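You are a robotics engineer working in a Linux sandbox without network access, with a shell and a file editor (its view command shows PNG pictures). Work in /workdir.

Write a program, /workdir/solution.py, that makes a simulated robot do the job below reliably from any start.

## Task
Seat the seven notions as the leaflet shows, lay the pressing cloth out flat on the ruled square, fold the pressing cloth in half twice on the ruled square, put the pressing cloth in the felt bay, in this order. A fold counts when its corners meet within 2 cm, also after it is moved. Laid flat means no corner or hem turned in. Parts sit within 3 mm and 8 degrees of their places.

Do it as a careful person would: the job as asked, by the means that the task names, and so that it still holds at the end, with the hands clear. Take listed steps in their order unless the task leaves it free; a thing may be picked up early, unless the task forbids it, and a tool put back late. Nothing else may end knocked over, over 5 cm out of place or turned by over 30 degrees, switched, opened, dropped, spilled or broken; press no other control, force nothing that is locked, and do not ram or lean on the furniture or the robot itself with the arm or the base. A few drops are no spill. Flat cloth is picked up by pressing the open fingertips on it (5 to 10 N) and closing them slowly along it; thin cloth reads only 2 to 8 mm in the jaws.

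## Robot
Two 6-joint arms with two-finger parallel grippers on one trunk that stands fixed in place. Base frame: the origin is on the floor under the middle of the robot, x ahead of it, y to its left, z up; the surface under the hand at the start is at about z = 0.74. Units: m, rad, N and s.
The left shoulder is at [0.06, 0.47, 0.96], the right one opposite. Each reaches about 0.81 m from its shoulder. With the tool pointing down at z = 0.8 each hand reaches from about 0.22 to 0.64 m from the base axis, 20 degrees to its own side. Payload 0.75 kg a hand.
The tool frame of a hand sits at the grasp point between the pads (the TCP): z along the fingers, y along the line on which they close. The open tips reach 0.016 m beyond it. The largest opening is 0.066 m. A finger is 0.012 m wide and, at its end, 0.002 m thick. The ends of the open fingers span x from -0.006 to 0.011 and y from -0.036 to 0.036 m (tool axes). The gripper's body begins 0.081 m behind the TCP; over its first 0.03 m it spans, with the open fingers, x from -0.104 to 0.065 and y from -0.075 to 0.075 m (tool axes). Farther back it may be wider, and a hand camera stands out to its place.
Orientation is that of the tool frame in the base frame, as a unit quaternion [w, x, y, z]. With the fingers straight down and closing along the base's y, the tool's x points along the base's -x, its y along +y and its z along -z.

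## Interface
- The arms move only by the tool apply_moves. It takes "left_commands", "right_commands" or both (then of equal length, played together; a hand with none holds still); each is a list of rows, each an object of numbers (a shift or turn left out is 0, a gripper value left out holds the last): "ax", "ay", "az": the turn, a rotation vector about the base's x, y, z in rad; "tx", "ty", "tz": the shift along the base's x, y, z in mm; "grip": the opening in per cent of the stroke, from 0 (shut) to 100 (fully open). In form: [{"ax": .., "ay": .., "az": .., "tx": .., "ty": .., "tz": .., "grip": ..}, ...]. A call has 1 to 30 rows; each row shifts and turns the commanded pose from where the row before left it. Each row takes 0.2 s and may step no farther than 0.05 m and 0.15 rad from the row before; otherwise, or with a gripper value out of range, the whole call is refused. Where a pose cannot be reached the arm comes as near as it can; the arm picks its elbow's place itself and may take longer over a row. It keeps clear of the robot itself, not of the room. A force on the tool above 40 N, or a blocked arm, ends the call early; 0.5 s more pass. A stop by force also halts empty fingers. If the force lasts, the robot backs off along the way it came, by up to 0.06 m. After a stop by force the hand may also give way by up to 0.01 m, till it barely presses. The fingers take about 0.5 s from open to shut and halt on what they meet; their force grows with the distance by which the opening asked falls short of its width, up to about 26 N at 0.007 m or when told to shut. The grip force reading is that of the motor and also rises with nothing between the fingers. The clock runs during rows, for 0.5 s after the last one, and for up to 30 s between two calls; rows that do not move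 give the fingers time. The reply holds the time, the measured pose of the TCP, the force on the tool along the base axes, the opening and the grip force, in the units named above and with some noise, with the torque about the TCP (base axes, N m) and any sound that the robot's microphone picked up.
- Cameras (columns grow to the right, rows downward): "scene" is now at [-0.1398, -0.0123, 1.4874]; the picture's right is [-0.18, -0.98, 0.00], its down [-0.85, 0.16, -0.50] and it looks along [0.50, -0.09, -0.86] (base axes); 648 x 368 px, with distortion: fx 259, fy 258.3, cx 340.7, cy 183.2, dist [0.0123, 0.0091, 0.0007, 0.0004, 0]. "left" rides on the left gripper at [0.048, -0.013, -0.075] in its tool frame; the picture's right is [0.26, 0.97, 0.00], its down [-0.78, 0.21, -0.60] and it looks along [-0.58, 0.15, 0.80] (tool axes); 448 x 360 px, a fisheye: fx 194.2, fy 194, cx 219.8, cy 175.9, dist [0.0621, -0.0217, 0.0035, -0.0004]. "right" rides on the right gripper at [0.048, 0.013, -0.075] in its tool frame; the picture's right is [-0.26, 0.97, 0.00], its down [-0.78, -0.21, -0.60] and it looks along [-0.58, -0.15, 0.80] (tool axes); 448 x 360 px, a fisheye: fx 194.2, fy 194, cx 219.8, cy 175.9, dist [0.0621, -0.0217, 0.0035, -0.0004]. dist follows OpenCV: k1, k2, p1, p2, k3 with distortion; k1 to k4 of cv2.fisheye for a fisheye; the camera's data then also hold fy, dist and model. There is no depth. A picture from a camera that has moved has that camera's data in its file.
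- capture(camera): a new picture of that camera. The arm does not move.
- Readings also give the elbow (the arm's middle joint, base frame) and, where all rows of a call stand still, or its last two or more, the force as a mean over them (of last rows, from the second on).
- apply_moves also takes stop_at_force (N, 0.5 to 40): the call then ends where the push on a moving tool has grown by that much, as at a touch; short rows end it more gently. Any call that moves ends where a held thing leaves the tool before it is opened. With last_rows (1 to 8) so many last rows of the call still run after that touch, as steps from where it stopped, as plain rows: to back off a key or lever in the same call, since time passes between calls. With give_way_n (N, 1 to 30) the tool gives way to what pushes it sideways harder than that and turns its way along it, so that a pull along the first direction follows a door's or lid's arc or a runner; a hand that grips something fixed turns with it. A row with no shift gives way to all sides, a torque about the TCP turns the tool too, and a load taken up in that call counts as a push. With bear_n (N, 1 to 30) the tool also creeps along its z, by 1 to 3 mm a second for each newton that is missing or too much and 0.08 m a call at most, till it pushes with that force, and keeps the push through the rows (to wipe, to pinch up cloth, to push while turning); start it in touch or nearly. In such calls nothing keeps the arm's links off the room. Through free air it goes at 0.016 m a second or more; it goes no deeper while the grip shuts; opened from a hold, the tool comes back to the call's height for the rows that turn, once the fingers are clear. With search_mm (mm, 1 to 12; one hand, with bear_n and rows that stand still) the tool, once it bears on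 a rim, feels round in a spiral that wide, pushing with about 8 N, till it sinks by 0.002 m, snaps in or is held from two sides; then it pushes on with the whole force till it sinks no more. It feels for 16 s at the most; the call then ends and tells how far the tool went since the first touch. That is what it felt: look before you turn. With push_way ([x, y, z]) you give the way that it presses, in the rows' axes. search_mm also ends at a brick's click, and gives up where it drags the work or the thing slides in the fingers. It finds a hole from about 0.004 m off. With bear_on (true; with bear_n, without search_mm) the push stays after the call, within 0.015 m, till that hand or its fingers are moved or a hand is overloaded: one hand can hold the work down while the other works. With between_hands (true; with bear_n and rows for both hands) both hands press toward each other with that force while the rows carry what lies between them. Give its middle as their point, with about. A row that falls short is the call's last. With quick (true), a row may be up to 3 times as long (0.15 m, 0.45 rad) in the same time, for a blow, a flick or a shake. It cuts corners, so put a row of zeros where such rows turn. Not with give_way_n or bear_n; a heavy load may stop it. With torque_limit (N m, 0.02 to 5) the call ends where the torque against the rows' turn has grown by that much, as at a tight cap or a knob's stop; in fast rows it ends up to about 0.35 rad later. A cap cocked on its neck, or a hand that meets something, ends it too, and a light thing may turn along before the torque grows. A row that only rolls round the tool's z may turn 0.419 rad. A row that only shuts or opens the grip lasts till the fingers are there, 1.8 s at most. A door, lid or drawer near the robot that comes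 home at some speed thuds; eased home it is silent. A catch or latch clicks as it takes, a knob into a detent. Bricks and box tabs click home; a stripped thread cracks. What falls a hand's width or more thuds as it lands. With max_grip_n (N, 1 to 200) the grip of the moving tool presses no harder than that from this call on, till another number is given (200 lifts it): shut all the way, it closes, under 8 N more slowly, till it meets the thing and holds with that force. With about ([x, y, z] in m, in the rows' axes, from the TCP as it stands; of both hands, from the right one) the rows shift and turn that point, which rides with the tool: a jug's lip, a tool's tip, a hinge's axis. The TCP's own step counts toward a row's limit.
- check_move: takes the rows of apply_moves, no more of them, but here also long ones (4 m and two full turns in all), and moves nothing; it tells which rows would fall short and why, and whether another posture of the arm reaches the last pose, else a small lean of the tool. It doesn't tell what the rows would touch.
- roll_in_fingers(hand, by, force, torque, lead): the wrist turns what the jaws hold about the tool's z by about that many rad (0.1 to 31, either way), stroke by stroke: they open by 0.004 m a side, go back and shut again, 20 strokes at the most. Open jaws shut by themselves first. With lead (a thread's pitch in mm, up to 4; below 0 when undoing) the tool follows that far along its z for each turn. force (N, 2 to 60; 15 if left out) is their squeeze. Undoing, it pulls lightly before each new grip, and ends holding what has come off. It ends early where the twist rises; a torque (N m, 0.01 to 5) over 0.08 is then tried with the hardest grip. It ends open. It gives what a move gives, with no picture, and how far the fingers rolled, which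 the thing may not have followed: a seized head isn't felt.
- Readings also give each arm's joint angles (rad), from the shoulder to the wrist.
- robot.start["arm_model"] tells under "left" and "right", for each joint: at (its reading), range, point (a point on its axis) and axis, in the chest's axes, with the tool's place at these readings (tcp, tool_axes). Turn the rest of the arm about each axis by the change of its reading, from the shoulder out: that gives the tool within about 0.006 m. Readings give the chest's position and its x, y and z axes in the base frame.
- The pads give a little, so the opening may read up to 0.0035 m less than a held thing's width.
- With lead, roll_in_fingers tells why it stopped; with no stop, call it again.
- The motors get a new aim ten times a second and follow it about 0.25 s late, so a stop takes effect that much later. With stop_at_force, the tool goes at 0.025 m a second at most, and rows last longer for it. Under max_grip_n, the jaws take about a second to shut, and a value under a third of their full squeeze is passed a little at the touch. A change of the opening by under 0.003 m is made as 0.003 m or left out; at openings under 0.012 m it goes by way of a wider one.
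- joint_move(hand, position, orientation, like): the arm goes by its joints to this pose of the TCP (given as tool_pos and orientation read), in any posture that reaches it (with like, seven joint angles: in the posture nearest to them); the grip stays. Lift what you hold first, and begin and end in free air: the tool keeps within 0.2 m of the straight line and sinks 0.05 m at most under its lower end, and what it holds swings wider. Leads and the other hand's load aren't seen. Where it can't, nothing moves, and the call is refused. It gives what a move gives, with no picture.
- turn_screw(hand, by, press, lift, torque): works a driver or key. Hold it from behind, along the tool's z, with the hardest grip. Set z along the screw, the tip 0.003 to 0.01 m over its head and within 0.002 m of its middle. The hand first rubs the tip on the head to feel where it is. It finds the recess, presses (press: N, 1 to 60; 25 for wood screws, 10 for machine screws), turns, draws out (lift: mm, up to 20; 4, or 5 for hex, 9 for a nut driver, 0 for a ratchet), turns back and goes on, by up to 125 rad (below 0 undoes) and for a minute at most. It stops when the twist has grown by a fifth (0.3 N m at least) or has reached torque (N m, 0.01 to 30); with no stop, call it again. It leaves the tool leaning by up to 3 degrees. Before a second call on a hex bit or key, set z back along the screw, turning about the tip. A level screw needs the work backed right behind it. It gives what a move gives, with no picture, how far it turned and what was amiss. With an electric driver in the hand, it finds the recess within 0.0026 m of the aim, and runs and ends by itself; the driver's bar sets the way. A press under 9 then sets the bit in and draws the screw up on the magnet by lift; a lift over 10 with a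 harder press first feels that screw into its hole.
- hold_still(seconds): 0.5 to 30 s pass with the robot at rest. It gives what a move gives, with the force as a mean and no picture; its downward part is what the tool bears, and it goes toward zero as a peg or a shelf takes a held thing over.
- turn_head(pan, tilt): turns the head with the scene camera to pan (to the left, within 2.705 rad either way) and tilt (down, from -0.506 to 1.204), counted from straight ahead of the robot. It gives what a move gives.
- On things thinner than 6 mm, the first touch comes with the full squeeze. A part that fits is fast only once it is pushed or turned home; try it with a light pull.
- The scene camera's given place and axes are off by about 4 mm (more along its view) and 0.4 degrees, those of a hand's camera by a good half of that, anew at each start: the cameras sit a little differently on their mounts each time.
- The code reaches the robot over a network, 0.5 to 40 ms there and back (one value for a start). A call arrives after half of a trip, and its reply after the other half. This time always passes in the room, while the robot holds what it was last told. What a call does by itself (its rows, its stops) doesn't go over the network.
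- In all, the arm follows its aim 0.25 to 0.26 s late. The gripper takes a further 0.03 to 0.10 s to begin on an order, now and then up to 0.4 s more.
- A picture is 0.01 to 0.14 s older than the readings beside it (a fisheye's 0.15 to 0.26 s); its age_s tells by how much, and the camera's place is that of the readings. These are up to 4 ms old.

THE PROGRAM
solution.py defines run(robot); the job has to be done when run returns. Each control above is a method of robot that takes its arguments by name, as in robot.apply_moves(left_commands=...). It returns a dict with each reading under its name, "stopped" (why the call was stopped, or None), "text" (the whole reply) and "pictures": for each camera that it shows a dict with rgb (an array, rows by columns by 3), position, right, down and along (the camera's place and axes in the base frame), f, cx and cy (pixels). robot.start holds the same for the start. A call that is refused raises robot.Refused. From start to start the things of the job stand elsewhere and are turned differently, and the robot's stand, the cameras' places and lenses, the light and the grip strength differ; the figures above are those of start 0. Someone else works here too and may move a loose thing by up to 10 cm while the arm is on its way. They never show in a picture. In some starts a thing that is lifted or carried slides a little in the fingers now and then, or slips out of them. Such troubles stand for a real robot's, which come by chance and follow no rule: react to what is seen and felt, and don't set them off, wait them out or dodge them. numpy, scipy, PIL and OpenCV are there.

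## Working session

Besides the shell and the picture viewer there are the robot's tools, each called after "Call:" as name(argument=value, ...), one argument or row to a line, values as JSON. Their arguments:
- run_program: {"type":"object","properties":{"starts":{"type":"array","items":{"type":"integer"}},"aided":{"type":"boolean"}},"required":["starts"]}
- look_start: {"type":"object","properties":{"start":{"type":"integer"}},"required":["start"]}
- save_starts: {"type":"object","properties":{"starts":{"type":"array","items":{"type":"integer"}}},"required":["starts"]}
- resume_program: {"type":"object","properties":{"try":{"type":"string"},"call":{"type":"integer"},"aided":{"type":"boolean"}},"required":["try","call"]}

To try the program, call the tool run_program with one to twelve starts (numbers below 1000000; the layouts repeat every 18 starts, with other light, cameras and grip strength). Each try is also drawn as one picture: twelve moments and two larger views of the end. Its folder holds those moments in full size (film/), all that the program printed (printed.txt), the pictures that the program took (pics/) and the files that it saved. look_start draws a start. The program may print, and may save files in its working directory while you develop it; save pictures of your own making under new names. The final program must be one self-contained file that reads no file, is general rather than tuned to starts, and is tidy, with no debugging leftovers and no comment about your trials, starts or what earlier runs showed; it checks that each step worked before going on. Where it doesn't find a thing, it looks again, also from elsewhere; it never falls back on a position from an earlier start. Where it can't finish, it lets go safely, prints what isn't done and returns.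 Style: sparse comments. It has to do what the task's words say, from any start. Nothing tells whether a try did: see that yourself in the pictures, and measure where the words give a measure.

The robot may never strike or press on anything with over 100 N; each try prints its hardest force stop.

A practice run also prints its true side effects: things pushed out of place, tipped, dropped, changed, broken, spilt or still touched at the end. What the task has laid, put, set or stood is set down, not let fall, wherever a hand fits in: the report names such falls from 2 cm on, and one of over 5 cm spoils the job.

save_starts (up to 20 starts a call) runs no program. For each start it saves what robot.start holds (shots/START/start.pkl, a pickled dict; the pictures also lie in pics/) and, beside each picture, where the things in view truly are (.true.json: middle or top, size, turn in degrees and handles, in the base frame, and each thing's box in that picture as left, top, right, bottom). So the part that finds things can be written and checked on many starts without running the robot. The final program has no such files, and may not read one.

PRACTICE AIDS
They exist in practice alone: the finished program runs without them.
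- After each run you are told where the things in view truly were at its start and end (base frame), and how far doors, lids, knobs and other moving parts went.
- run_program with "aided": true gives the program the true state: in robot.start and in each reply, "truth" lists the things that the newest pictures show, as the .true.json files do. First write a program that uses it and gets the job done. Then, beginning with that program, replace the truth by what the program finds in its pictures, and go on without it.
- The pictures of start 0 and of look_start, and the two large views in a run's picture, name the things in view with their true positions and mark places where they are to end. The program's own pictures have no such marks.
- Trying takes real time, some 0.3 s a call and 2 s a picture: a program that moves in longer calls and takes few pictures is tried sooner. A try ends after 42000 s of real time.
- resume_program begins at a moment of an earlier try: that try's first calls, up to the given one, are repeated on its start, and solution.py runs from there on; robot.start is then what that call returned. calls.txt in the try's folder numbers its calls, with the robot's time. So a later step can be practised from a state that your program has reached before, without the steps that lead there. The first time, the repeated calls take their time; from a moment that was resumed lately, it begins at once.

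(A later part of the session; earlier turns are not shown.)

Call:
resume_program(
  try="106_start3",
  call=355,
  aided=true,
)

```text
start 3: the program ran to its end; ended at 572 s after 37 calls; force stops 1, the hardest at 44 N; side effects: none; picture: runs/107_start3/film.png
truly, at the start (base frame, m): blue cotton reel middle [0.334, 0.115, 0.764], turned -46.0 degrees; red cotton reel middle [0.315, 0.236, 0.764], turned -20.0 degrees; black cotton reel middle [0.345, 0.179, 0.764], turned -22.0 degrees; tailors thimble middle [0.392, 0.263, 0.755], turned -48.0 degrees; round tape measure middle [0.455, 0.065, 0.751], turned -150.0 degrees; little pincushion middle [0.266, 0.125, 0.763], turned 104.0 degrees; chalk pen middle [0.252, 0.062, 0.776], turned -48.0 degrees; pressing cloth middle [0.52, 0.241, 0.756], its own corners [[0.473, 0.346, 0.741], [0.46, 0.2, 0.74], [0.578, 0.187, 0.741], [0.589, 0.336, 0.741]], 30% lying open; ruled square top [0.4, -0.18, 0.74], turned -90.0 degrees; felt bay top [0.475, -0.515, 0.748], turned -90.0 degrees; pink notions tray middle [0.312, 0.165, 0.746], turned -90.0 degrees; leaflet middle [0.701, -0.163, 0.873], turned -93.0 degrees; wooden fitting tray middle [0.41, -0.515, 0.758], turned -90.0 degrees
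truly, at the end (base frame, m): blue cotton reel middle [0.343, 0.115, 0.764], turned -42.0 degrees; red cotton reel middle [0.315, 0.236, 0.764], turned -20.0 degrees; black cotton reel middle [0.345, 0.179, 0.764], turned -22.0 degrees; tailors thimble middle [0.392, 0.263, 0.755], turned -48.0 degrees; round tape measure middle [0.44, 0.035, 0.751], turned 168.0 degrees; little pincushion middle [0.266, 0.125, 0.763], turned 104.0 degrees; chalk pen middle [0.252, 0.062, 0.776], turned -50.0 degrees; pressing cloth middle [0.5, -0.102, 0.744], its own corners [[0.573, -0.173, 0.744], [0.569, -0.165, 0.741], [0.559, -0.175, 0.746], [0.574, -0.177, 0.746]], 27% lying open; ruled square top [0.4, -0.18, 0.74], turned -90.0 degrees; felt bay top [0.475, -0.515, 0.748], turned -90.0 degrees; leaflet middle [0.701, -0.163, 0.873], turned -93.0 degrees; pink notions tray middle [0.312, 0.165, 0.746], turned -90.0 degrees; patched orange t-shirt middle [0.756, 0.221, 0.778], its own corners (two of the hem, then the upper outer ends) [[0.786, 0.198, 0.745], [0.728, 0.209, 0.745], [0.661, 0.188, 0.745], [0.806, 0.264, 0.745]], the middle of its top edge [0.721, 0.225, 0.804], 17% lying open; mending basket middle [0.745, 0.215, 0.767], turned -90.0 degrees; wooden fitting tray middle [0.41, -0.515, 0.758], turned -90.0 degrees; folded blue t-shirt middle [0.705, -0.57, 0.771], turned -89.0 degrees
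14), '03': (4, 5), '12': (14, 15), '13': (13, 14), '23': (15, 15)}
clear -0.024918139584657772
   [call 6 stop] None ['right hand out of reach, approached as far as the arm can: row 4 (row 4: joint 6 at its end (1 is at the shoulder); short by 0.004 m and 0.105 rad)']
   [call 9 stop] None ['right hand out of reach, approached as far as the arm can: row 1 (row 1: joint 6 at its end (1 is at the shoulder); short by 0.004 m and 0.035 rad)']
   [call 10 stop] None ['right hand out of reach, approached as far as the arm can: row 1 (row 1: joint 6 at its end (1 is at the shoulder); short by 0.004 m and 0.017 rad)']
   [call 11 stop] None ['right hand out of reach, approached as far as the arm can: row 1 (row 1: joint 6 at its end (1 is at the shoulder); short by 0.007 m and 0.14 rad)']
   [call 14 stop] None ['right hand out of reach, approached as far as the arm can: row 1 (row 1: joint 6 at its end (1 is at the shoulder); short by 0.008 m and 0.14 rad)']
16 shut [[173, 7, 4], [169, 15, 1], [159, 5, 6], [174, 3, 6]] top z 20 [10.2, 0.0]
   [call 19 stop] None ['right hand out of reach, approached as far as the arm can: row 1 (row 1: joint 6 at its end (1 is at the shoulder); short by 0.004 m and 0.035 rad)']
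20 up [[173, 7, 4], [169, 15, 1], [159, 5, 6], [174, 3, 6]] top z 20 [10.2, 0.0]
gaps {'01': (9, 9), '02': (14, 14), '03': (4, 5), '12': (14, 15), '13': (13, 14), '23': (15, 15)}
== call 22 t 561.1 up
   [call 23 stop] None ['right hand out of reach, approached as far as the arm can: row 1 (row 1: joint 6 at its end (1 is at the shoulder); short by 0.006 m and 0.035 rad)']
25 over [[173, 7, 4], [169, 15, 1], [159, 5, 6], [174, 3, 6]] top z 20 [10.2, 0.0]
   [call 28 stop] None ['right hand out of reach, approached as far as the arm can: row 1 (row 1: joint 6 at its end (1 is at the shoulder); short by 0.003 m and 0.035 rad)']
29 down [[173, 7, 4], [169, 15, 1], [159, 5, 6], [174, 3, 6]] top z 20 [10.2, 0.0]
   [call 33 stop] None ['right hand out of reach, approached as far as the arm can: row 2 (row 2: joint 6 at its end (1 is at the shoulder); short by 0.017 m and 0.017 rad)']
   [call 36 stop] None ['right hand out of reach, approached as far as the arm can: row 1 (row 1: joint 6 at its end (1 is at the shoulder); short by 0.006 m and 0.035 rad)']
37 laid [[173, 7, 4], [169, 15, 1], [159, 5, 6], [174, 3, 6]] top z 20 [10.2, 44.9]
gaps {'01': (9, 9), '02': (14, 14), '03': (4, 5), '12': (14, 15), '13': (13, 14), '23': (15, 15)}
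== call 37 t 572.0 stowed
```

```bash
cd /workdir && ./v2.sh 107 1: held
```

```text
(no output)
```

View /workdir/view/a.png

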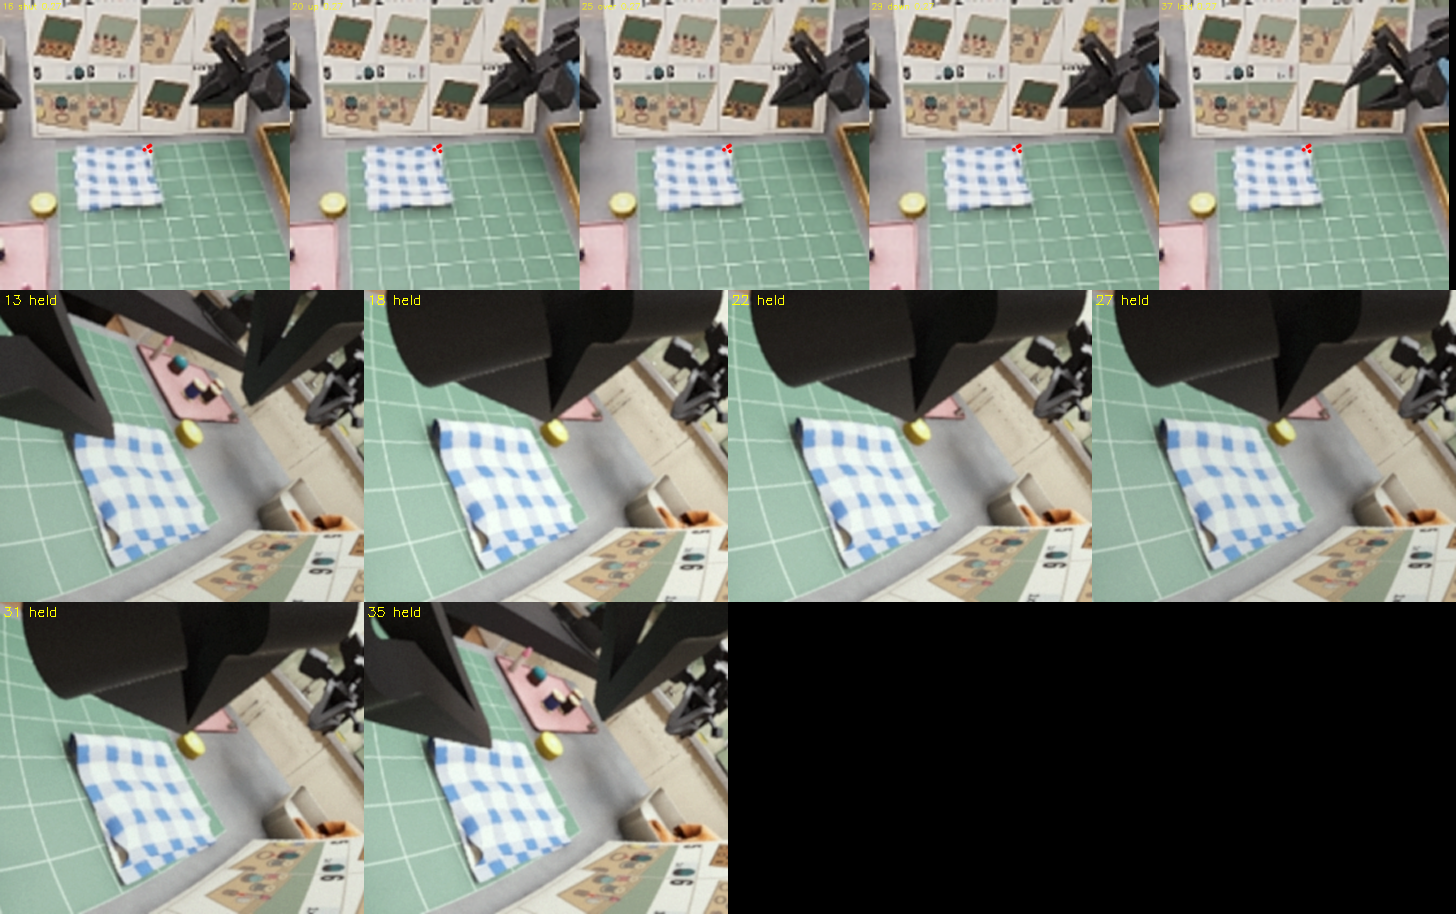

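```bash
cd /workdir && python3 - <<'E'
s=open('e61.py').read()
s=s.replace("    c=survey(rig).sheet(); brief(\"stack\")","    rig.play({a:[a.true(a.q*[1,1,1,1,1,1-0.8*t]) for t in np.linspace(0,1,18)] for a in rig.arms})\n    c=survey(rig).sheet(); mark(rig,'parked'); brief(\"stack\")")
s=s.replace("bearing(ah),-0.1)","bearing(ah),0.25)")
s=s.replace("Rr=tool_axes(0.0)","Rr=tool_axes(0.0,[0.1,0])")
open('e61.py','w').write(s)
E
./p.sh e61.py 106 'Q=dict()'
```

```text
(no output)
```

Call:
resume_program(
  try="106_start3",
  call=355,
  aided=true,
)

```text
start 3: the program ran to its end; ended at 604 s after 41 calls; force stops 0; side effects: none; picture: runs/108_start3/film.png
truly, at the start (base frame, m): blue cotton reel middle [0.334, 0.115, 0.764], turned -46.0 degrees; red cotton reel middle [0.315, 0.236, 0.764], turned -20.0 degrees; black cotton reel middle [0.345, 0.179, 0.764], turned -22.0 degrees; tailors thimble middle [0.392, 0.263, 0.755], turned -48.0 degrees; round tape measure middle [0.455, 0.065, 0.751], turned -150.0 degrees; little pincushion middle [0.266, 0.125, 0.763], turned 104.0 degrees; chalk pen middle [0.252, 0.062, 0.776], turned -48.0 degrees; pressing cloth middle [0.52, 0.241, 0.756], its own corners [[0.473, 0.346, 0.741], [0.46, 0.2, 0.74], [0.578, 0.187, 0.741], [0.589, 0.336, 0.741]], 30% lying open; ruled square top [0.4, -0.18, 0.74], turned -90.0 degrees; felt bay top [0.475, -0.515, 0.748], turned -90.0 degrees; pink notions tray middle [0.312, 0.165, 0.746], turned -90.0 degrees; leaflet middle [0.701, -0.163, 0.873], turned -93.0 degrees; wooden fitting tray middle [0.41, -0.515, 0.758], turned -90.0 degrees
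truly, at the end (base frame, m): blue cotton reel middle [0.343, 0.115, 0.764], turned -42.0 degrees; red cotton reel middle [0.315, 0.236, 0.764], turned -20.0 degrees; black cotton reel middle [0.345, 0.179, 0.764], turned -22.0 degrees; tailors thimble middle [0.392, 0.263, 0.755], turned -48.0 degrees; round tape measure middle [0.44, 0.035, 0.751], turned 168.0 degrees; little pincushion middle [0.266, 0.125, 0.763], turned 104.0 degrees; chalk pen middle [0.252, 0.062, 0.776], turned -50.0 degrees; pressing cloth middle [0.461, -0.511, 0.758], its own corners [[0.526, -0.581, 0.752], [0.541, -0.414, 0.749], [0.52, -0.597, 0.767], [0.53, -0.599, 0.749]], 27% lying open; ruled square top [0.4, -0.18, 0.74], turned -90.0 degrees; felt bay top [0.475, -0.515, 0.748], turned -90.0 degrees; wooden fitting tray middle [0.41, -0.515, 0.758], turned -90.0 degrees; pink notions tray middle [0.312, 0.165, 0.746], turned -90.0 degrees
== call 5 t 557.0 parked
6 stack [[173, 7, 4], [169, 15, 1], [159, 5, 6], [174, 3, 6]] top z 20 [10.2, 10.5]
[([27, 158, 1], [30, 151, 1]), ([33, 5, 1], [35, 4, 1]), ([203, -1, 1], [203, -1, 1]), ([202, 158, 1], [202, 158, 1])]
gaps {'01': (9, 9), '02': (14, 14), '03': (4, 5), '12': (14, 15), '13': (13, 14), '23': (15, 15)}
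clear 0.013008849499730864
20 shut [[171, 56, 1], [167, 41, 1], [156, 48, 32], [164, 35, 4]] top z 32 [10.2, 3.1]
   [call 23 stop] None ['right hand out of reach, approached as far as the arm can: row 18 (row 18: the arm is stretched; short by 0.008 m and 0.0 rad)']
24 up [[175, 77, 152], [174, 22, 1], [169, 87, 200], [165, 66, 172]] top z 200 [10.2, 2.4]
gaps {'02': (12, 49), '03': (15, 25), '23': (21, 35)}
== call 26 t 580.3 up
29 over [[121, -263, 142], [133, -224, 24], [122, -255, 184], [114, -275, 157]] top z 186 [10.2, 2.4]
33 down [[125, -401, 12], [141, -234, 9], [118, -400, 42], [116, -416, 9]] top z 43 [10.2, 2.4]
41 laid [[126, -401, 12], [141, -234, 9], [120, -417, 27], [130, -419, 9]] top z 42 [10.2, 45.6]
gaps {'02': (17, 23), '03': (18, 19), '23': (10, 21)}
== call 41 t 604.1 stowed
```

```bash
cd /workdir && ./v2.sh 108 1: held
```

```text
(no output)
```

View /workdir/view/a.png

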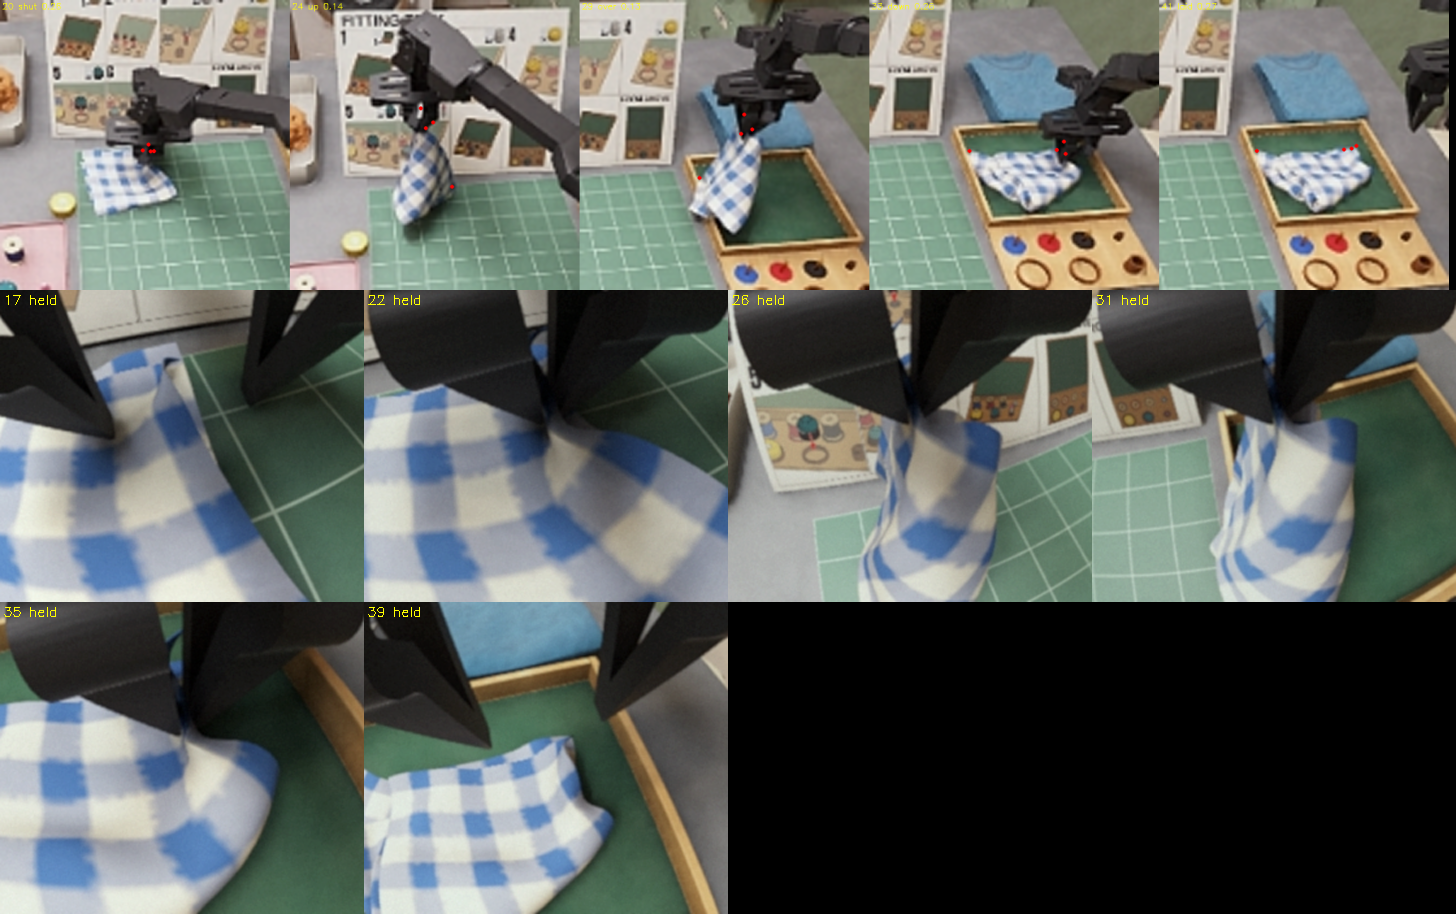

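```bash
cd /workdir && python3 - <<'E'
s=open('e61.py').read()
s=s.replace("    rig.play({a:[a.true(a.q*[1,1,1,1,1,1-0.8*t]) for t in np.linspace(0,1,18)] for a in rig.arms})\n","")
s=s.replace("mark(rig,'parked'); ","")
s=s.replace("hem=at_height(c[2].p+unit(c[1].p-c[2].p)*K['side'],TABLE)","C=own(rig); c[2].p=at_height([C[:,0].max(),C[:,1].min()],TABLE); hem=at_height(c[2].p+unit(c[1].p-c[2].p)*K['side'],TABLE)")
s=s.replace("p0.shifted(UP*0.2+inw*0.05)","p0.shifted(UP*0.19+inw*0.02-ah*0.03)")
open('e61.py','w').write(s)
E
./p.sh e61.py 108 'Q=dict(bite=0.061,out=0.005,side=0.05)'
```

```text
(no output)
```

Call:
resume_program(
  try="108_start3",
  call=360,
  aided=true,
)

```text
start 3: the program ran to its end; ended at 607 s after 39 calls; force stops 0; side effects: none; picture: runs/109_start3/film.png
truly, at the start (base frame, m): blue cotton reel middle [0.334, 0.115, 0.764], turned -46.0 degrees; red cotton reel middle [0.315, 0.236, 0.764], turned -20.0 degrees; black cotton reel middle [0.345, 0.179, 0.764], turned -22.0 degrees; tailors thimble middle [0.392, 0.263, 0.755], turned -48.0 degrees; round tape measure middle [0.455, 0.065, 0.751], turned -150.0 degrees; little pincushion middle [0.266, 0.125, 0.763], turned 104.0 degrees; chalk pen middle [0.252, 0.062, 0.776], turned -48.0 degrees; pressing cloth middle [0.52, 0.241, 0.756], its own corners [[0.473, 0.346, 0.741], [0.46, 0.2, 0.74], [0.578, 0.187, 0.741], [0.589, 0.336, 0.741]], 30% lying open; ruled square top [0.4, -0.18, 0.74], turned -90.0 degrees; felt bay top [0.475, -0.515, 0.748], turned -90.0 degrees; pink notions tray middle [0.312, 0.165, 0.746], turned -90.0 degrees; leaflet middle [0.701, -0.163, 0.873], turned -93.0 degrees; wooden fitting tray middle [0.41,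 -0.515, 0.758], turned -90.0 degrees
truly, at the end (base frame, m): blue cotton reel middle [0.343, 0.115, 0.764], turned -42.0 degrees; red cotton reel middle [0.315, 0.236, 0.764], turned -20.0 degrees; black cotton reel middle [0.345, 0.179, 0.764], turned -22.0 degrees; tailors thimble middle [0.392, 0.263, 0.755], turned -48.0 degrees; round tape measure middle [0.44, 0.035, 0.751], turned 168.0 degrees; little pincushion middle [0.266, 0.125, 0.763], turned 104.0 degrees; chalk pen middle [0.252, 0.062, 0.776], turned -50.0 degrees; pressing cloth middle [0.466, -0.547, 0.754], its own corners [[0.545, -0.594, 0.751], [0.542, -0.593, 0.749], [0.535, -0.6, 0.752], [0.545, -0.601, 0.749]], 26% lying open; ruled square top [0.4, -0.18, 0.74], turned -90.0 degrees; felt bay top [0.475, -0.515, 0.748], turned -90.0 degrees; wooden fitting tray middle [0.41, -0.515, 0.758], turned -90.0 degrees; pink notions tray middle [0.312, 0.165, 0.746], turned -90.0 degrees
4 stack [[173, 7, 4], [169, 15, 1], [159, 5, 6], [174, 3, 6]] top z 20 [10.2, 10.5]
[([27, 157, 1], [32, 152, 1]), ([33, 5, 1], [35, 4, 1]), ([201, -2, 1], [201, -2, 1]), ([202, 157, 1], [202, 157, 1])]
gaps {'01': (9, 9), '02': (14, 14), '03': (4, 5), '12': (14, 15), '13': (13, 14), '23': (15, 15)}
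clear 0.02535546273663293
18 shut [[170, 68, 9], [164, 65, 5], [160, 68, 23], [160, 56, 19]] top z 28 [10.2, 4.8]
22 up [[145, 81, 186], [140, 77, 182], [136, 80, 202], [136, 68, 198]] top z 207 [10.2, 4.8]
gaps {'01': (6, 8), '02': (9, 18), '03': (16, 20), '12': (5, 21), '13': (10, 19), '23': (12, 13)}
== call 24 t 582.6 up
27 over [[142, -254, 169], [137, -257, 165], [135, -256, 186], [135, -268, 181]] top z 200 [10.2, 4.8]
31 down [[142, -404, 16], [138, -406, 11], [136, -403, 31], [136, -415, 26]] top z 44 [10.2, 4.8]
39 laid [[145, -414, 11], [142, -413, 9], [135, -420, 12], [145, -421, 9]] top z 33 [10.2, 44.5]
gaps {'01': (3, 4), '02': (12, 12), '03': (7, 7), '12': (10, 10), '13': (9, 9), '23': (10, 10)}
== call 39 t 606.6 stowed
```

```bash
cd /workdir && ./v2.sh 109 1: held
```

```text
(no output)
```

View /workdir/view/a.png

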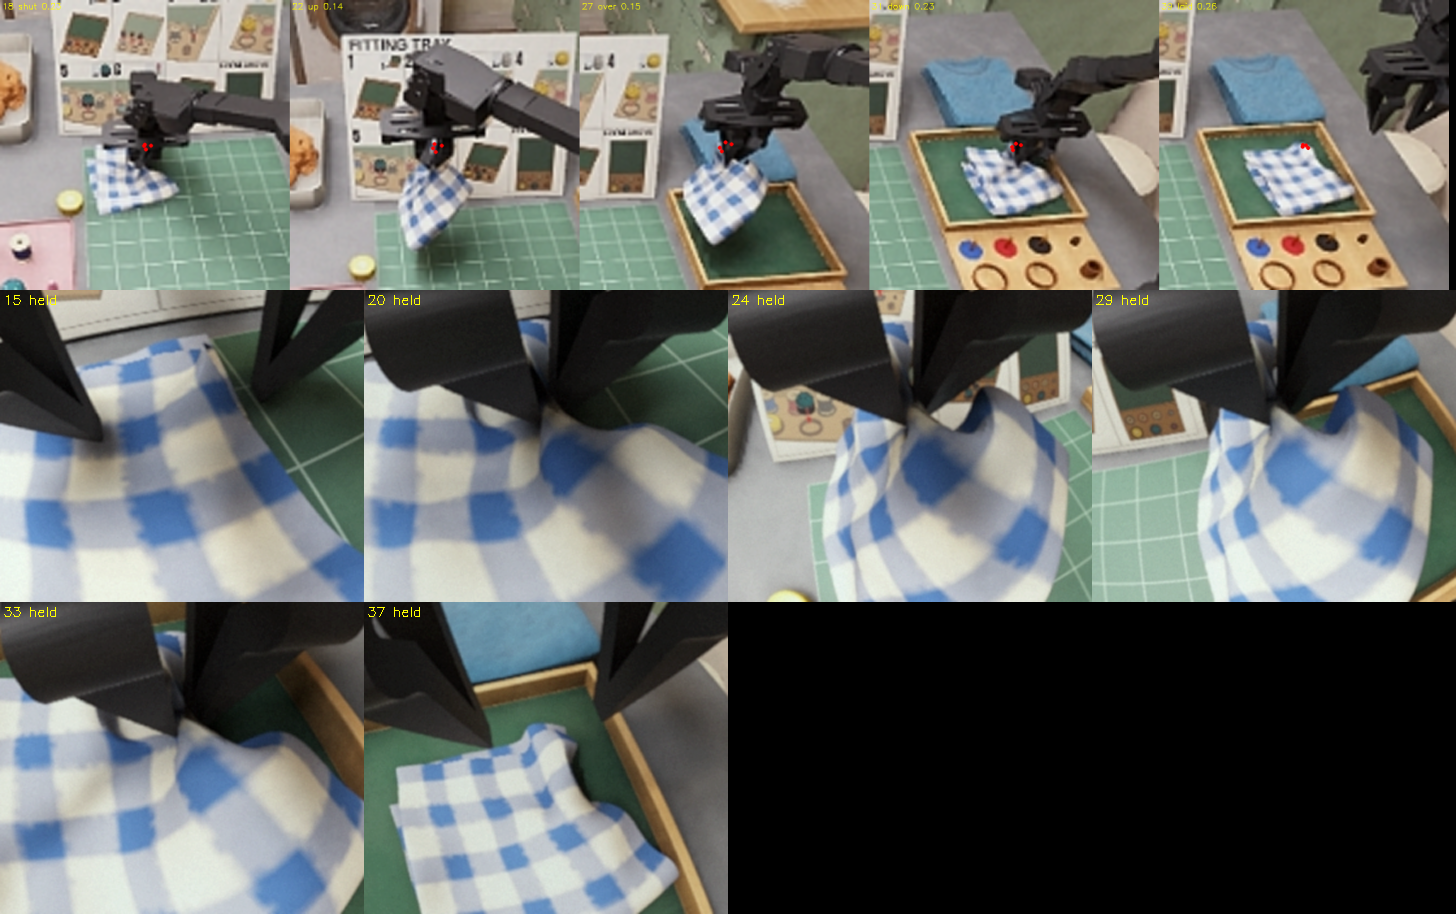

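```bash
cd /workdir && cat e17.py; echo ------; cat e18.py; echo ------; cat e19.py; echo ------; cat e47.py; echo -----; cat e49.py; echo ----; sed -n '/^def look_on_mat/,$p' src/c_mat.py
```

```text
def body(robot):
    rig,L,R=begin(robot) if 'STATE' not in globals() else resume(robot)
    cloth=bring_onto_mat(rig,[-0.025,-0.02],0.025); mark(rig,'slid')
    for k in range(3):
        C=cloth.corners(); print([(c.blue,round(float(c.misfit),2),(1e3*rig.mat.local(c.p)[:2]).round().tolist()) for c in C])
        a,b,shift=choose_pair(rig,C); print(shift)
        if not length(shift): break
        shift_cloth(rig,rig.mat.local(cloth.plan.points[cloth.mask])[:,:2],shift[:2]*1.3); cloth=survey(rig)
    ok=take_two_corners(rig,a,b); print('took',ok); mark(rig,'took')
    if ok: lay_out(rig,1 if np.cross(b.p - a.p, a.inward + b.inward)[2] < 0 else -1)
    rig.let_go(rig.arms,0.03); rig.park(L,R); DEV('laid'); print(sides(rig)); mark(rig,'laid')
------
def body(robot):
    rig,L,R=resume(robot); m=rig.mat
    closeup(rig,L,own(rig,0),'before'); closeup(rig,L,m([-0.13,0.13,0]),'before'); closeup(rig,R,own(rig,3),'before')
    put_finger(rig,R,m([0.06,-0.06,0]))
    c=m([-0.143,0.143,0]); inward=unit([1,-1,0])
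    a=c+0.075*inward+UP*0.004; b=c+0.008*inward+UP*0.003
    pose=fingertip(L,a); rig.go(L,[pose.shifted(UP*0.06),pose.shifted(UP*0.02),pose],0.02,width=0.013,within=0.001)
    stroke(rig,L,[a,b],0,0.005); DEV('mid')
    rig.play({L:[fingertip(L,at_height(b,TABLE))]*4},loads=np.array([2,5,6,6])); DEV('mid')
    lift(rig,L,R); closeup(rig,L,c,'swept')
    rig.park(L,R); DEV('laid'); print(sides(rig)); mark(rig,'swept')
    P={a:at_height(own(rig,i),TABLE)+np.array([-0.02,-a.side*0.008,0]) for a,i in ((L,0),(R,3))}
    for a in rig.arms: put_finger(rig,a,P[a])
    DEV('mid')
    rig.play({a:[fingertip(a,P[a]+t*np.array([-0.008,a.side*0.014,0])) for t in np.linspace(0.2,1,5)] for a in rig.arms},loads=6); DEV('mid')
    lift(rig,L,R); closeup(rig,L,own(rig,0),'spread');  closeup(rig,R,own(rig,3),'spread')
    rig.park(L,R); DEV('laid'); print(sides(rig)); mark(rig,'spread')
------
def turn_out(rig,arm,hinge,inward,size):
    r=max(0.65*size,0.012)
    route=[hinge+inward*(1.3*size+0.012)+UP*0.004]+[hinge+r*np.cos(a)*inward+UP*max(0.004,0.85*r*np.sin(a)) for a in np.radians([20,60,90,120,150])]
    end=hinge-inward*(r+0.002)
    pose=fingertip(arm,route[0]); rig.go(arm,[arm.pose.shifted(UP * np.clip(0.84 - arm.pose.p[2], 0, 0.2)),pose.shifted(UP*0.06),pose.shifted(UP*0.02),pose],0.025,width=0.013,within=0.001)
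    stroke(rig,arm,route+[end+UP*0.002],0,0.005)
    rig.play({arm:[fingertip(arm,end)]*4},loads=np.array([2,5,6,6])); DEV('mid')
def body(robot):
    rig,L,R=resume(robot); m=rig.mat
    C=survey(rig).sheet(); print([round(1e3*c.short) for c in C])
    put_finger(rig,R,m([0.06,-0.06,0]))
    closeup(rig,L,C[0].p,'before'); c=ClothMap(look_on_mat(rig,L),m,0.001).square_corner(C[0]); print(c.short)
    turn_out(rig,L,c.p+c.short*c.inward,c.inward,c.short)
    lift(rig,L,R); closeup(rig,L,c.p,'swept'); c=ClothMap(look_on_mat(rig,L),m,0.001).square_corner(C[0]); print(c.short)
    C=survey(rig).sheet(); print([round(1e3*c.short) for c in C]); DEV('laid'); print(sides(rig)); mark(rig,'flat')
    fold(rig,C)
def fold(rig,C,bite=0.03,side=0.012):
    L,R=rig.arms; m=rig.mat
    near={L:C[0],R:C[1]}; far={L:C[3],R:C[2]}
    poses={}; start={}; end={}
    for a in rig.arms:
        c=near[a]; along=c.hems[1] if a is L else c.hems[0]; hem=c.hems[0] if a is L else c.hems[1]
        start[a]=c.p+along*(bite-0.02)+hem*side
        poses[a]=pinch_pose(a,start[a],bearing(hem),0.04,surroundings(rig),0.15)
        end[a]=far[a].p-along*(bite-0.01)+hem*side
    hover(rig,poses); print(pinch(rig,poses,0.04)); DEV('mid')
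    for a in rig.arms: keep('held',rig.look(a))
    def at(a,t,z):
        p=at_height(start[a]+(end[a]-start[a])*t,TABLE+z); R_=tool_axes(yaw_and_lean(poses[a].R)[0],a.lean_to_reach(p+UP*0.012,REACH+0.005))
        return Pose(p-R_@[0,0,TIP],R_)
    for st in ([(0.15,0.055),(0.45,0.11),(0.55,0.11)],[(0.8,0.055)],[(1,0.015),(1,0.008)]):
        rig.move({a:[at(a,*s) for s in st] for a in rig.arms},0.012); DEV('mid')
    rig.let_go(rig.arms,0.04); DEV('mid'); lift(rig,L,R)
    closeup(rig,L,far[L].p,'folded'); closeup(rig,R,far[R].p,'folded')
    rig.park(L,R); DEV('laid'); mark(rig,'folded')
------
def body(robot):
    rig,L,R=resume(robot); m=rig.mat
    c=survey(rig).sheet()[0]; tip=at_height(own(rig,1),TABLE); inw=c.inward; yaw=bearing(inw)+np.pi/2
    def at(d,z,lean=0.0):
        Rr=tool_axes(yaw,lean*inw[:2]); return Pose(tip+inw*d+UP*z-Rr@[0,0,TIP],Rr)
    hover(rig,{L:at(DEEP-0.016,0)},0.032); look_on_mat(rig,L)
    press(rig,{L:at(DEEP-0.016,0)},{L:0.032},2.0); keep('held open',rig.look(L))
    rig.play({L:[at(DEEP-w/2,0) for w in np.linspace(0.032,0,7)]},{L:np.linspace(0.032,0,7)},loads=0); rig.grip({L:0.0}); keep('held shut',rig.look(L)); DEV('shut')
    rig.move({L:[at(DEEP+0.01,0.025,0.2),at(DEEP+0.04,0.035,LEAN),at(DEEP+FAR,HIGH,LEAN)]},0.01); keep('held over',rig.look(L)); DEV('over')
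    rig.move({L:[at(DEEP+0.04,0.04,LEAN),at(DEEP+0.005,0.035,0.6)]},0.01); keep('held back',rig.look(L)); DEV('back')
    rig.let_go([L],0.03); lift(rig,L); closeup(rig,L,own(rig,1),'held after')
    rig.park(L); DEV('dressed'); mark(rig,'dressed')
-----
def where(n):
    t=SPY.truth[[k for k in SPY.truth if k.endswith(n.name) or k==n.name.replace(' ',' cotton ')][0]]
    return np.array(t['centre'])-SPY.truth['ruled square']['top']+RIG.mat.p-UP*n.height/2,t
_ch=check_hold
def check_hold(arm,n,view):
    r=_ch(arm,n,view); LOG[-1].update(tag='hand '+n.name,name=n.name,hold=(n.hold.p,n.hold.R))
    if not r or n.fitted.share<0.7 or where(n)[1]['tilt']>4: print(SPY.n,'hold',arm.name[0],r,arm.width,(1e3*n.hold.p).round(1),round(n.fitted.share,2) if r else '',(1e3*(n.pose.p-where(n)[0])).round(1),where(n)[1]['tilt'])
    return r
_spot=spot
def spot(n,v,*a):
    r=_spot(n,v,*a); LOG[-1].update(tag='spot '+n.name); e=1e3*((n.pose.p if r is None else r.p)-where(n)[0])
    if r is None or length(e[:2])>2.5: print(SPY.n,'spot',n.name,r is not None,e.round(1),where(n)[1]['tilt'])
    return r
_fn=find_notions
def find_notions(rig,N,near=None):
    k=SPY.n; _fn(rig,N,near); print(SPY.n,'found',SPY.n-k,[(n.name[:5],None if n.pose is None else int(1e3*length(n.pose.p-where(n)[0]))) for n in N if not n.seated])
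SUM=[]
def loud(name):
    f=globals()[name]
    def g(rig,*a):
        r=f(rig,*a); n=[x for x in a if isinstance(x,Notion)][0]
        if name=='seat_notion': LOG[-1]['tag']='seated '+n.name
        if not r or name=='seat_notion':
            p,t=where(n); s=f"{SPY.n} {name} {n.name} {r} {(1e3*(p-rig.tray(n.seat))).round(1)} tilt {t['tilt']} yaw {t['yaw']}"; print(s); SUM.append(f"{SPY.n}{name[0]}:{n.name[:3]}{'' if r else ' FAIL'}"+(f" {length(1e3*(p-rig.tray(n.seat))):.0f}mm t{t['tilt']}" if r else '')+(f" y{t['yaw']:.0f}" if 'tape' in n.name else '')); STATES[SPY.n]=state(rig)
        return r
    globals()[name]=g
loud('seat_notion'); loud('hand_over')
def body(robot):
    rig,L,R=begin(robot) if 'STATE' not in globals() else resume(robot)
    try: seat_notions(rig); rig.park(L,R); mark(rig,'seated')
    finally: BRIEF.append(' | '.join(SUM))
----
def look_on_mat(rig, arm):
    """A picture whose camera is placed by the mat's ruling, from which the arm learns too."""
    view = rig.look(arm)
    fit = fit_on_mat(view, rig.mat, arm.pose.p, [0.004] * 3 + [0.02] * 3, [10, 6, 3, 2])
    fit.view.sure = fit.good.sum() > 70 and fit.good.sum() > 0.7 * np.isfinite(fit.miss).sum()
    if not fit.view.sure:
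        view.sure = False
        return view
    arm.learn(fit.x, fit.info)
    return fit.view


def white_balance(view, mat):
    cells = (np.array(list(itertools.product(range(-4, 4), repeat=2))) + 0.5) / 8
    uv = view.project(mat(np.c_[cells * MAT, np.zeros(len(cells))]))
    colour = np.median(sample(view.rgb, uv)[sample(view.green, uv) > 0.9], 0)
    return MAT_COLOUR * colour[1] / colour


def calibrate_scene(rig):
    for pan, tilt in ((-0.1, 0.9), (-0.25, 1.0), (0.1, 1.0), (-0.1, 0.75)):
        rig.take(rig.robot.turn_head(pan=pan, tilt=tilt))
        rig.pause()
        view = rig.scene()
        rig.mat = find_mat(view)
        if rig.mat is not None:
            fit = fit_on_mat(view, rig.mat, view.pose.p, [0.005, 0.005, 0.008] + [0.007] * 3, [3, 2, 2])
            rig.scene_fix = fit.view.pose * view.pose.inverse()
            rig.gains["scene"] = white_balance(fit.view, rig.mat)
            return fit.view
    raise Failed("the ruled square was not found")


def calibrate_arm(rig, arm):
    x, y = rig.mat.p[:2]
    near = np.clip(y + arm.side * 0.1, -0.3, 0.04) if arm.side < 0 else max(y + 0.12, 0.0)
    stations = [(x - 0.06, near, 0.97, -0.5), (x - 0.08, near - 0.03 * arm.side, 0.9, 0.0), (x, near, 0.9, -0.9)]
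    known = 0
    for *p, swing in stations + [(a, b, c + 0.03, d + 0.3) for a, b, c, d in stations]:
        rig.go(arm, arm.over(p, arm.outward(p) - arm.side * swing), width=OPENING, within=0.02)
        if known:
            known += look_on_mat(rig, arm).sure
        else:
            view = rig.look(arm)
            offset = fingers_offset(view)
            if offset is None:
                continue
            view.mount = view.mount.shifted(-offset)
            fit = first_fit_on_mat(view.placed(arm.pose * view.mount), rig.mat, arm.pose.p)
            if fit.good.sum() > 150 and length(fit.x[:3]) < 0.028:
                arm.mount_error, known = offset, 1
                arm.learn(fit.x, fit.info)
                rig.gains[arm.name] = white_balance(fit.view, rig.mat)
        if known == 3:
            return
    raise Failed(f"the {arm.name} camera could not be matched to the ruled square")
```

```bash
cd /workdir && sed -n '/^def look_at_tray/,/^def [a-z_]*(rig, *notions*,/p' src/f_notions.py | head -60; sed -n '/^def seat_notions/,$p' src/f_notions.py; python3 zs.py 031,032,033,075 : 6 2>&1 | tail -3
```

```text
def look_at_tray(rig, notions, held=None):
    """The view of the right camera with the tray's pose in it, which also checks what the hand holds."""
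    view = clear_look(rig, rig.right)
    if held and not check_hold(rig.right, held, view):
        return view, None
    hidden = [held.pose(held.points)] if held else []
    hidden += [notion.pose(notion.points) for notion in notions if notion.seated]
    tray = see_tray(view, rig.tray, hidden)
    if tray is not None:
        rig.tray = flat_pose(0, 0, bearing(tray.R[:, 0]), TABLE + BOARD)
        rig.tray.p[:2] = (tray([-0.12, 0, 0]) - rig.tray([-0.12, 0, 0]))[:2]
        for notion in notions:
            if notion.seated:
                notion.pose = rig.tray * Pose(notion.seat, np.eye(3))
    return view, tray


def find_tray(rig, notions):
    if not any(look_at_tray(rig, notions)[1] for _ in lookouts(rig, rig.right)):
        raise Failed("the fitting tray was not found")


def off_seat(rig, notion, notions):
def seat_notions(rig):
    notions = the_notions()
    find_tray(rig, notions)
    for notion in notions:
        near, relayed = None, False
        for _ in range(10):
            if notion.pose is None:
                find_notions(rig, notions, near)
            if notion.pose is None:
                break
            notion.tab = None
            arm = rig.right if length(rig.right.lean_to_reach(notion.pose.p + UP * 0.03)) == 0 else rig.left
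            if relayed or (arm is rig.right and notion.cue is not yellow and plan_seating(rig, notion, obstacles(rig, notions, notion))):
                arm, relayed = rig.right, False
                if seat_notion(rig, notion, notions):
                    break
            else:
                relayed = hand_over(rig, arm, notion, notions)
            if not relayed and notion.hold is not None and holds(arm, notion):
                relayed = stand_at_relay(rig, arm, notion, obstacles(rig, notions, notion))
            if not relayed:
                near, notion.pose = arm.pose.p, None
            if arm is rig.right and not relayed:
                find_tray(rig, notions)
        if not notion.seated:
            raise Failed(f"the {notion.name} could not be seated")
    return notions
```

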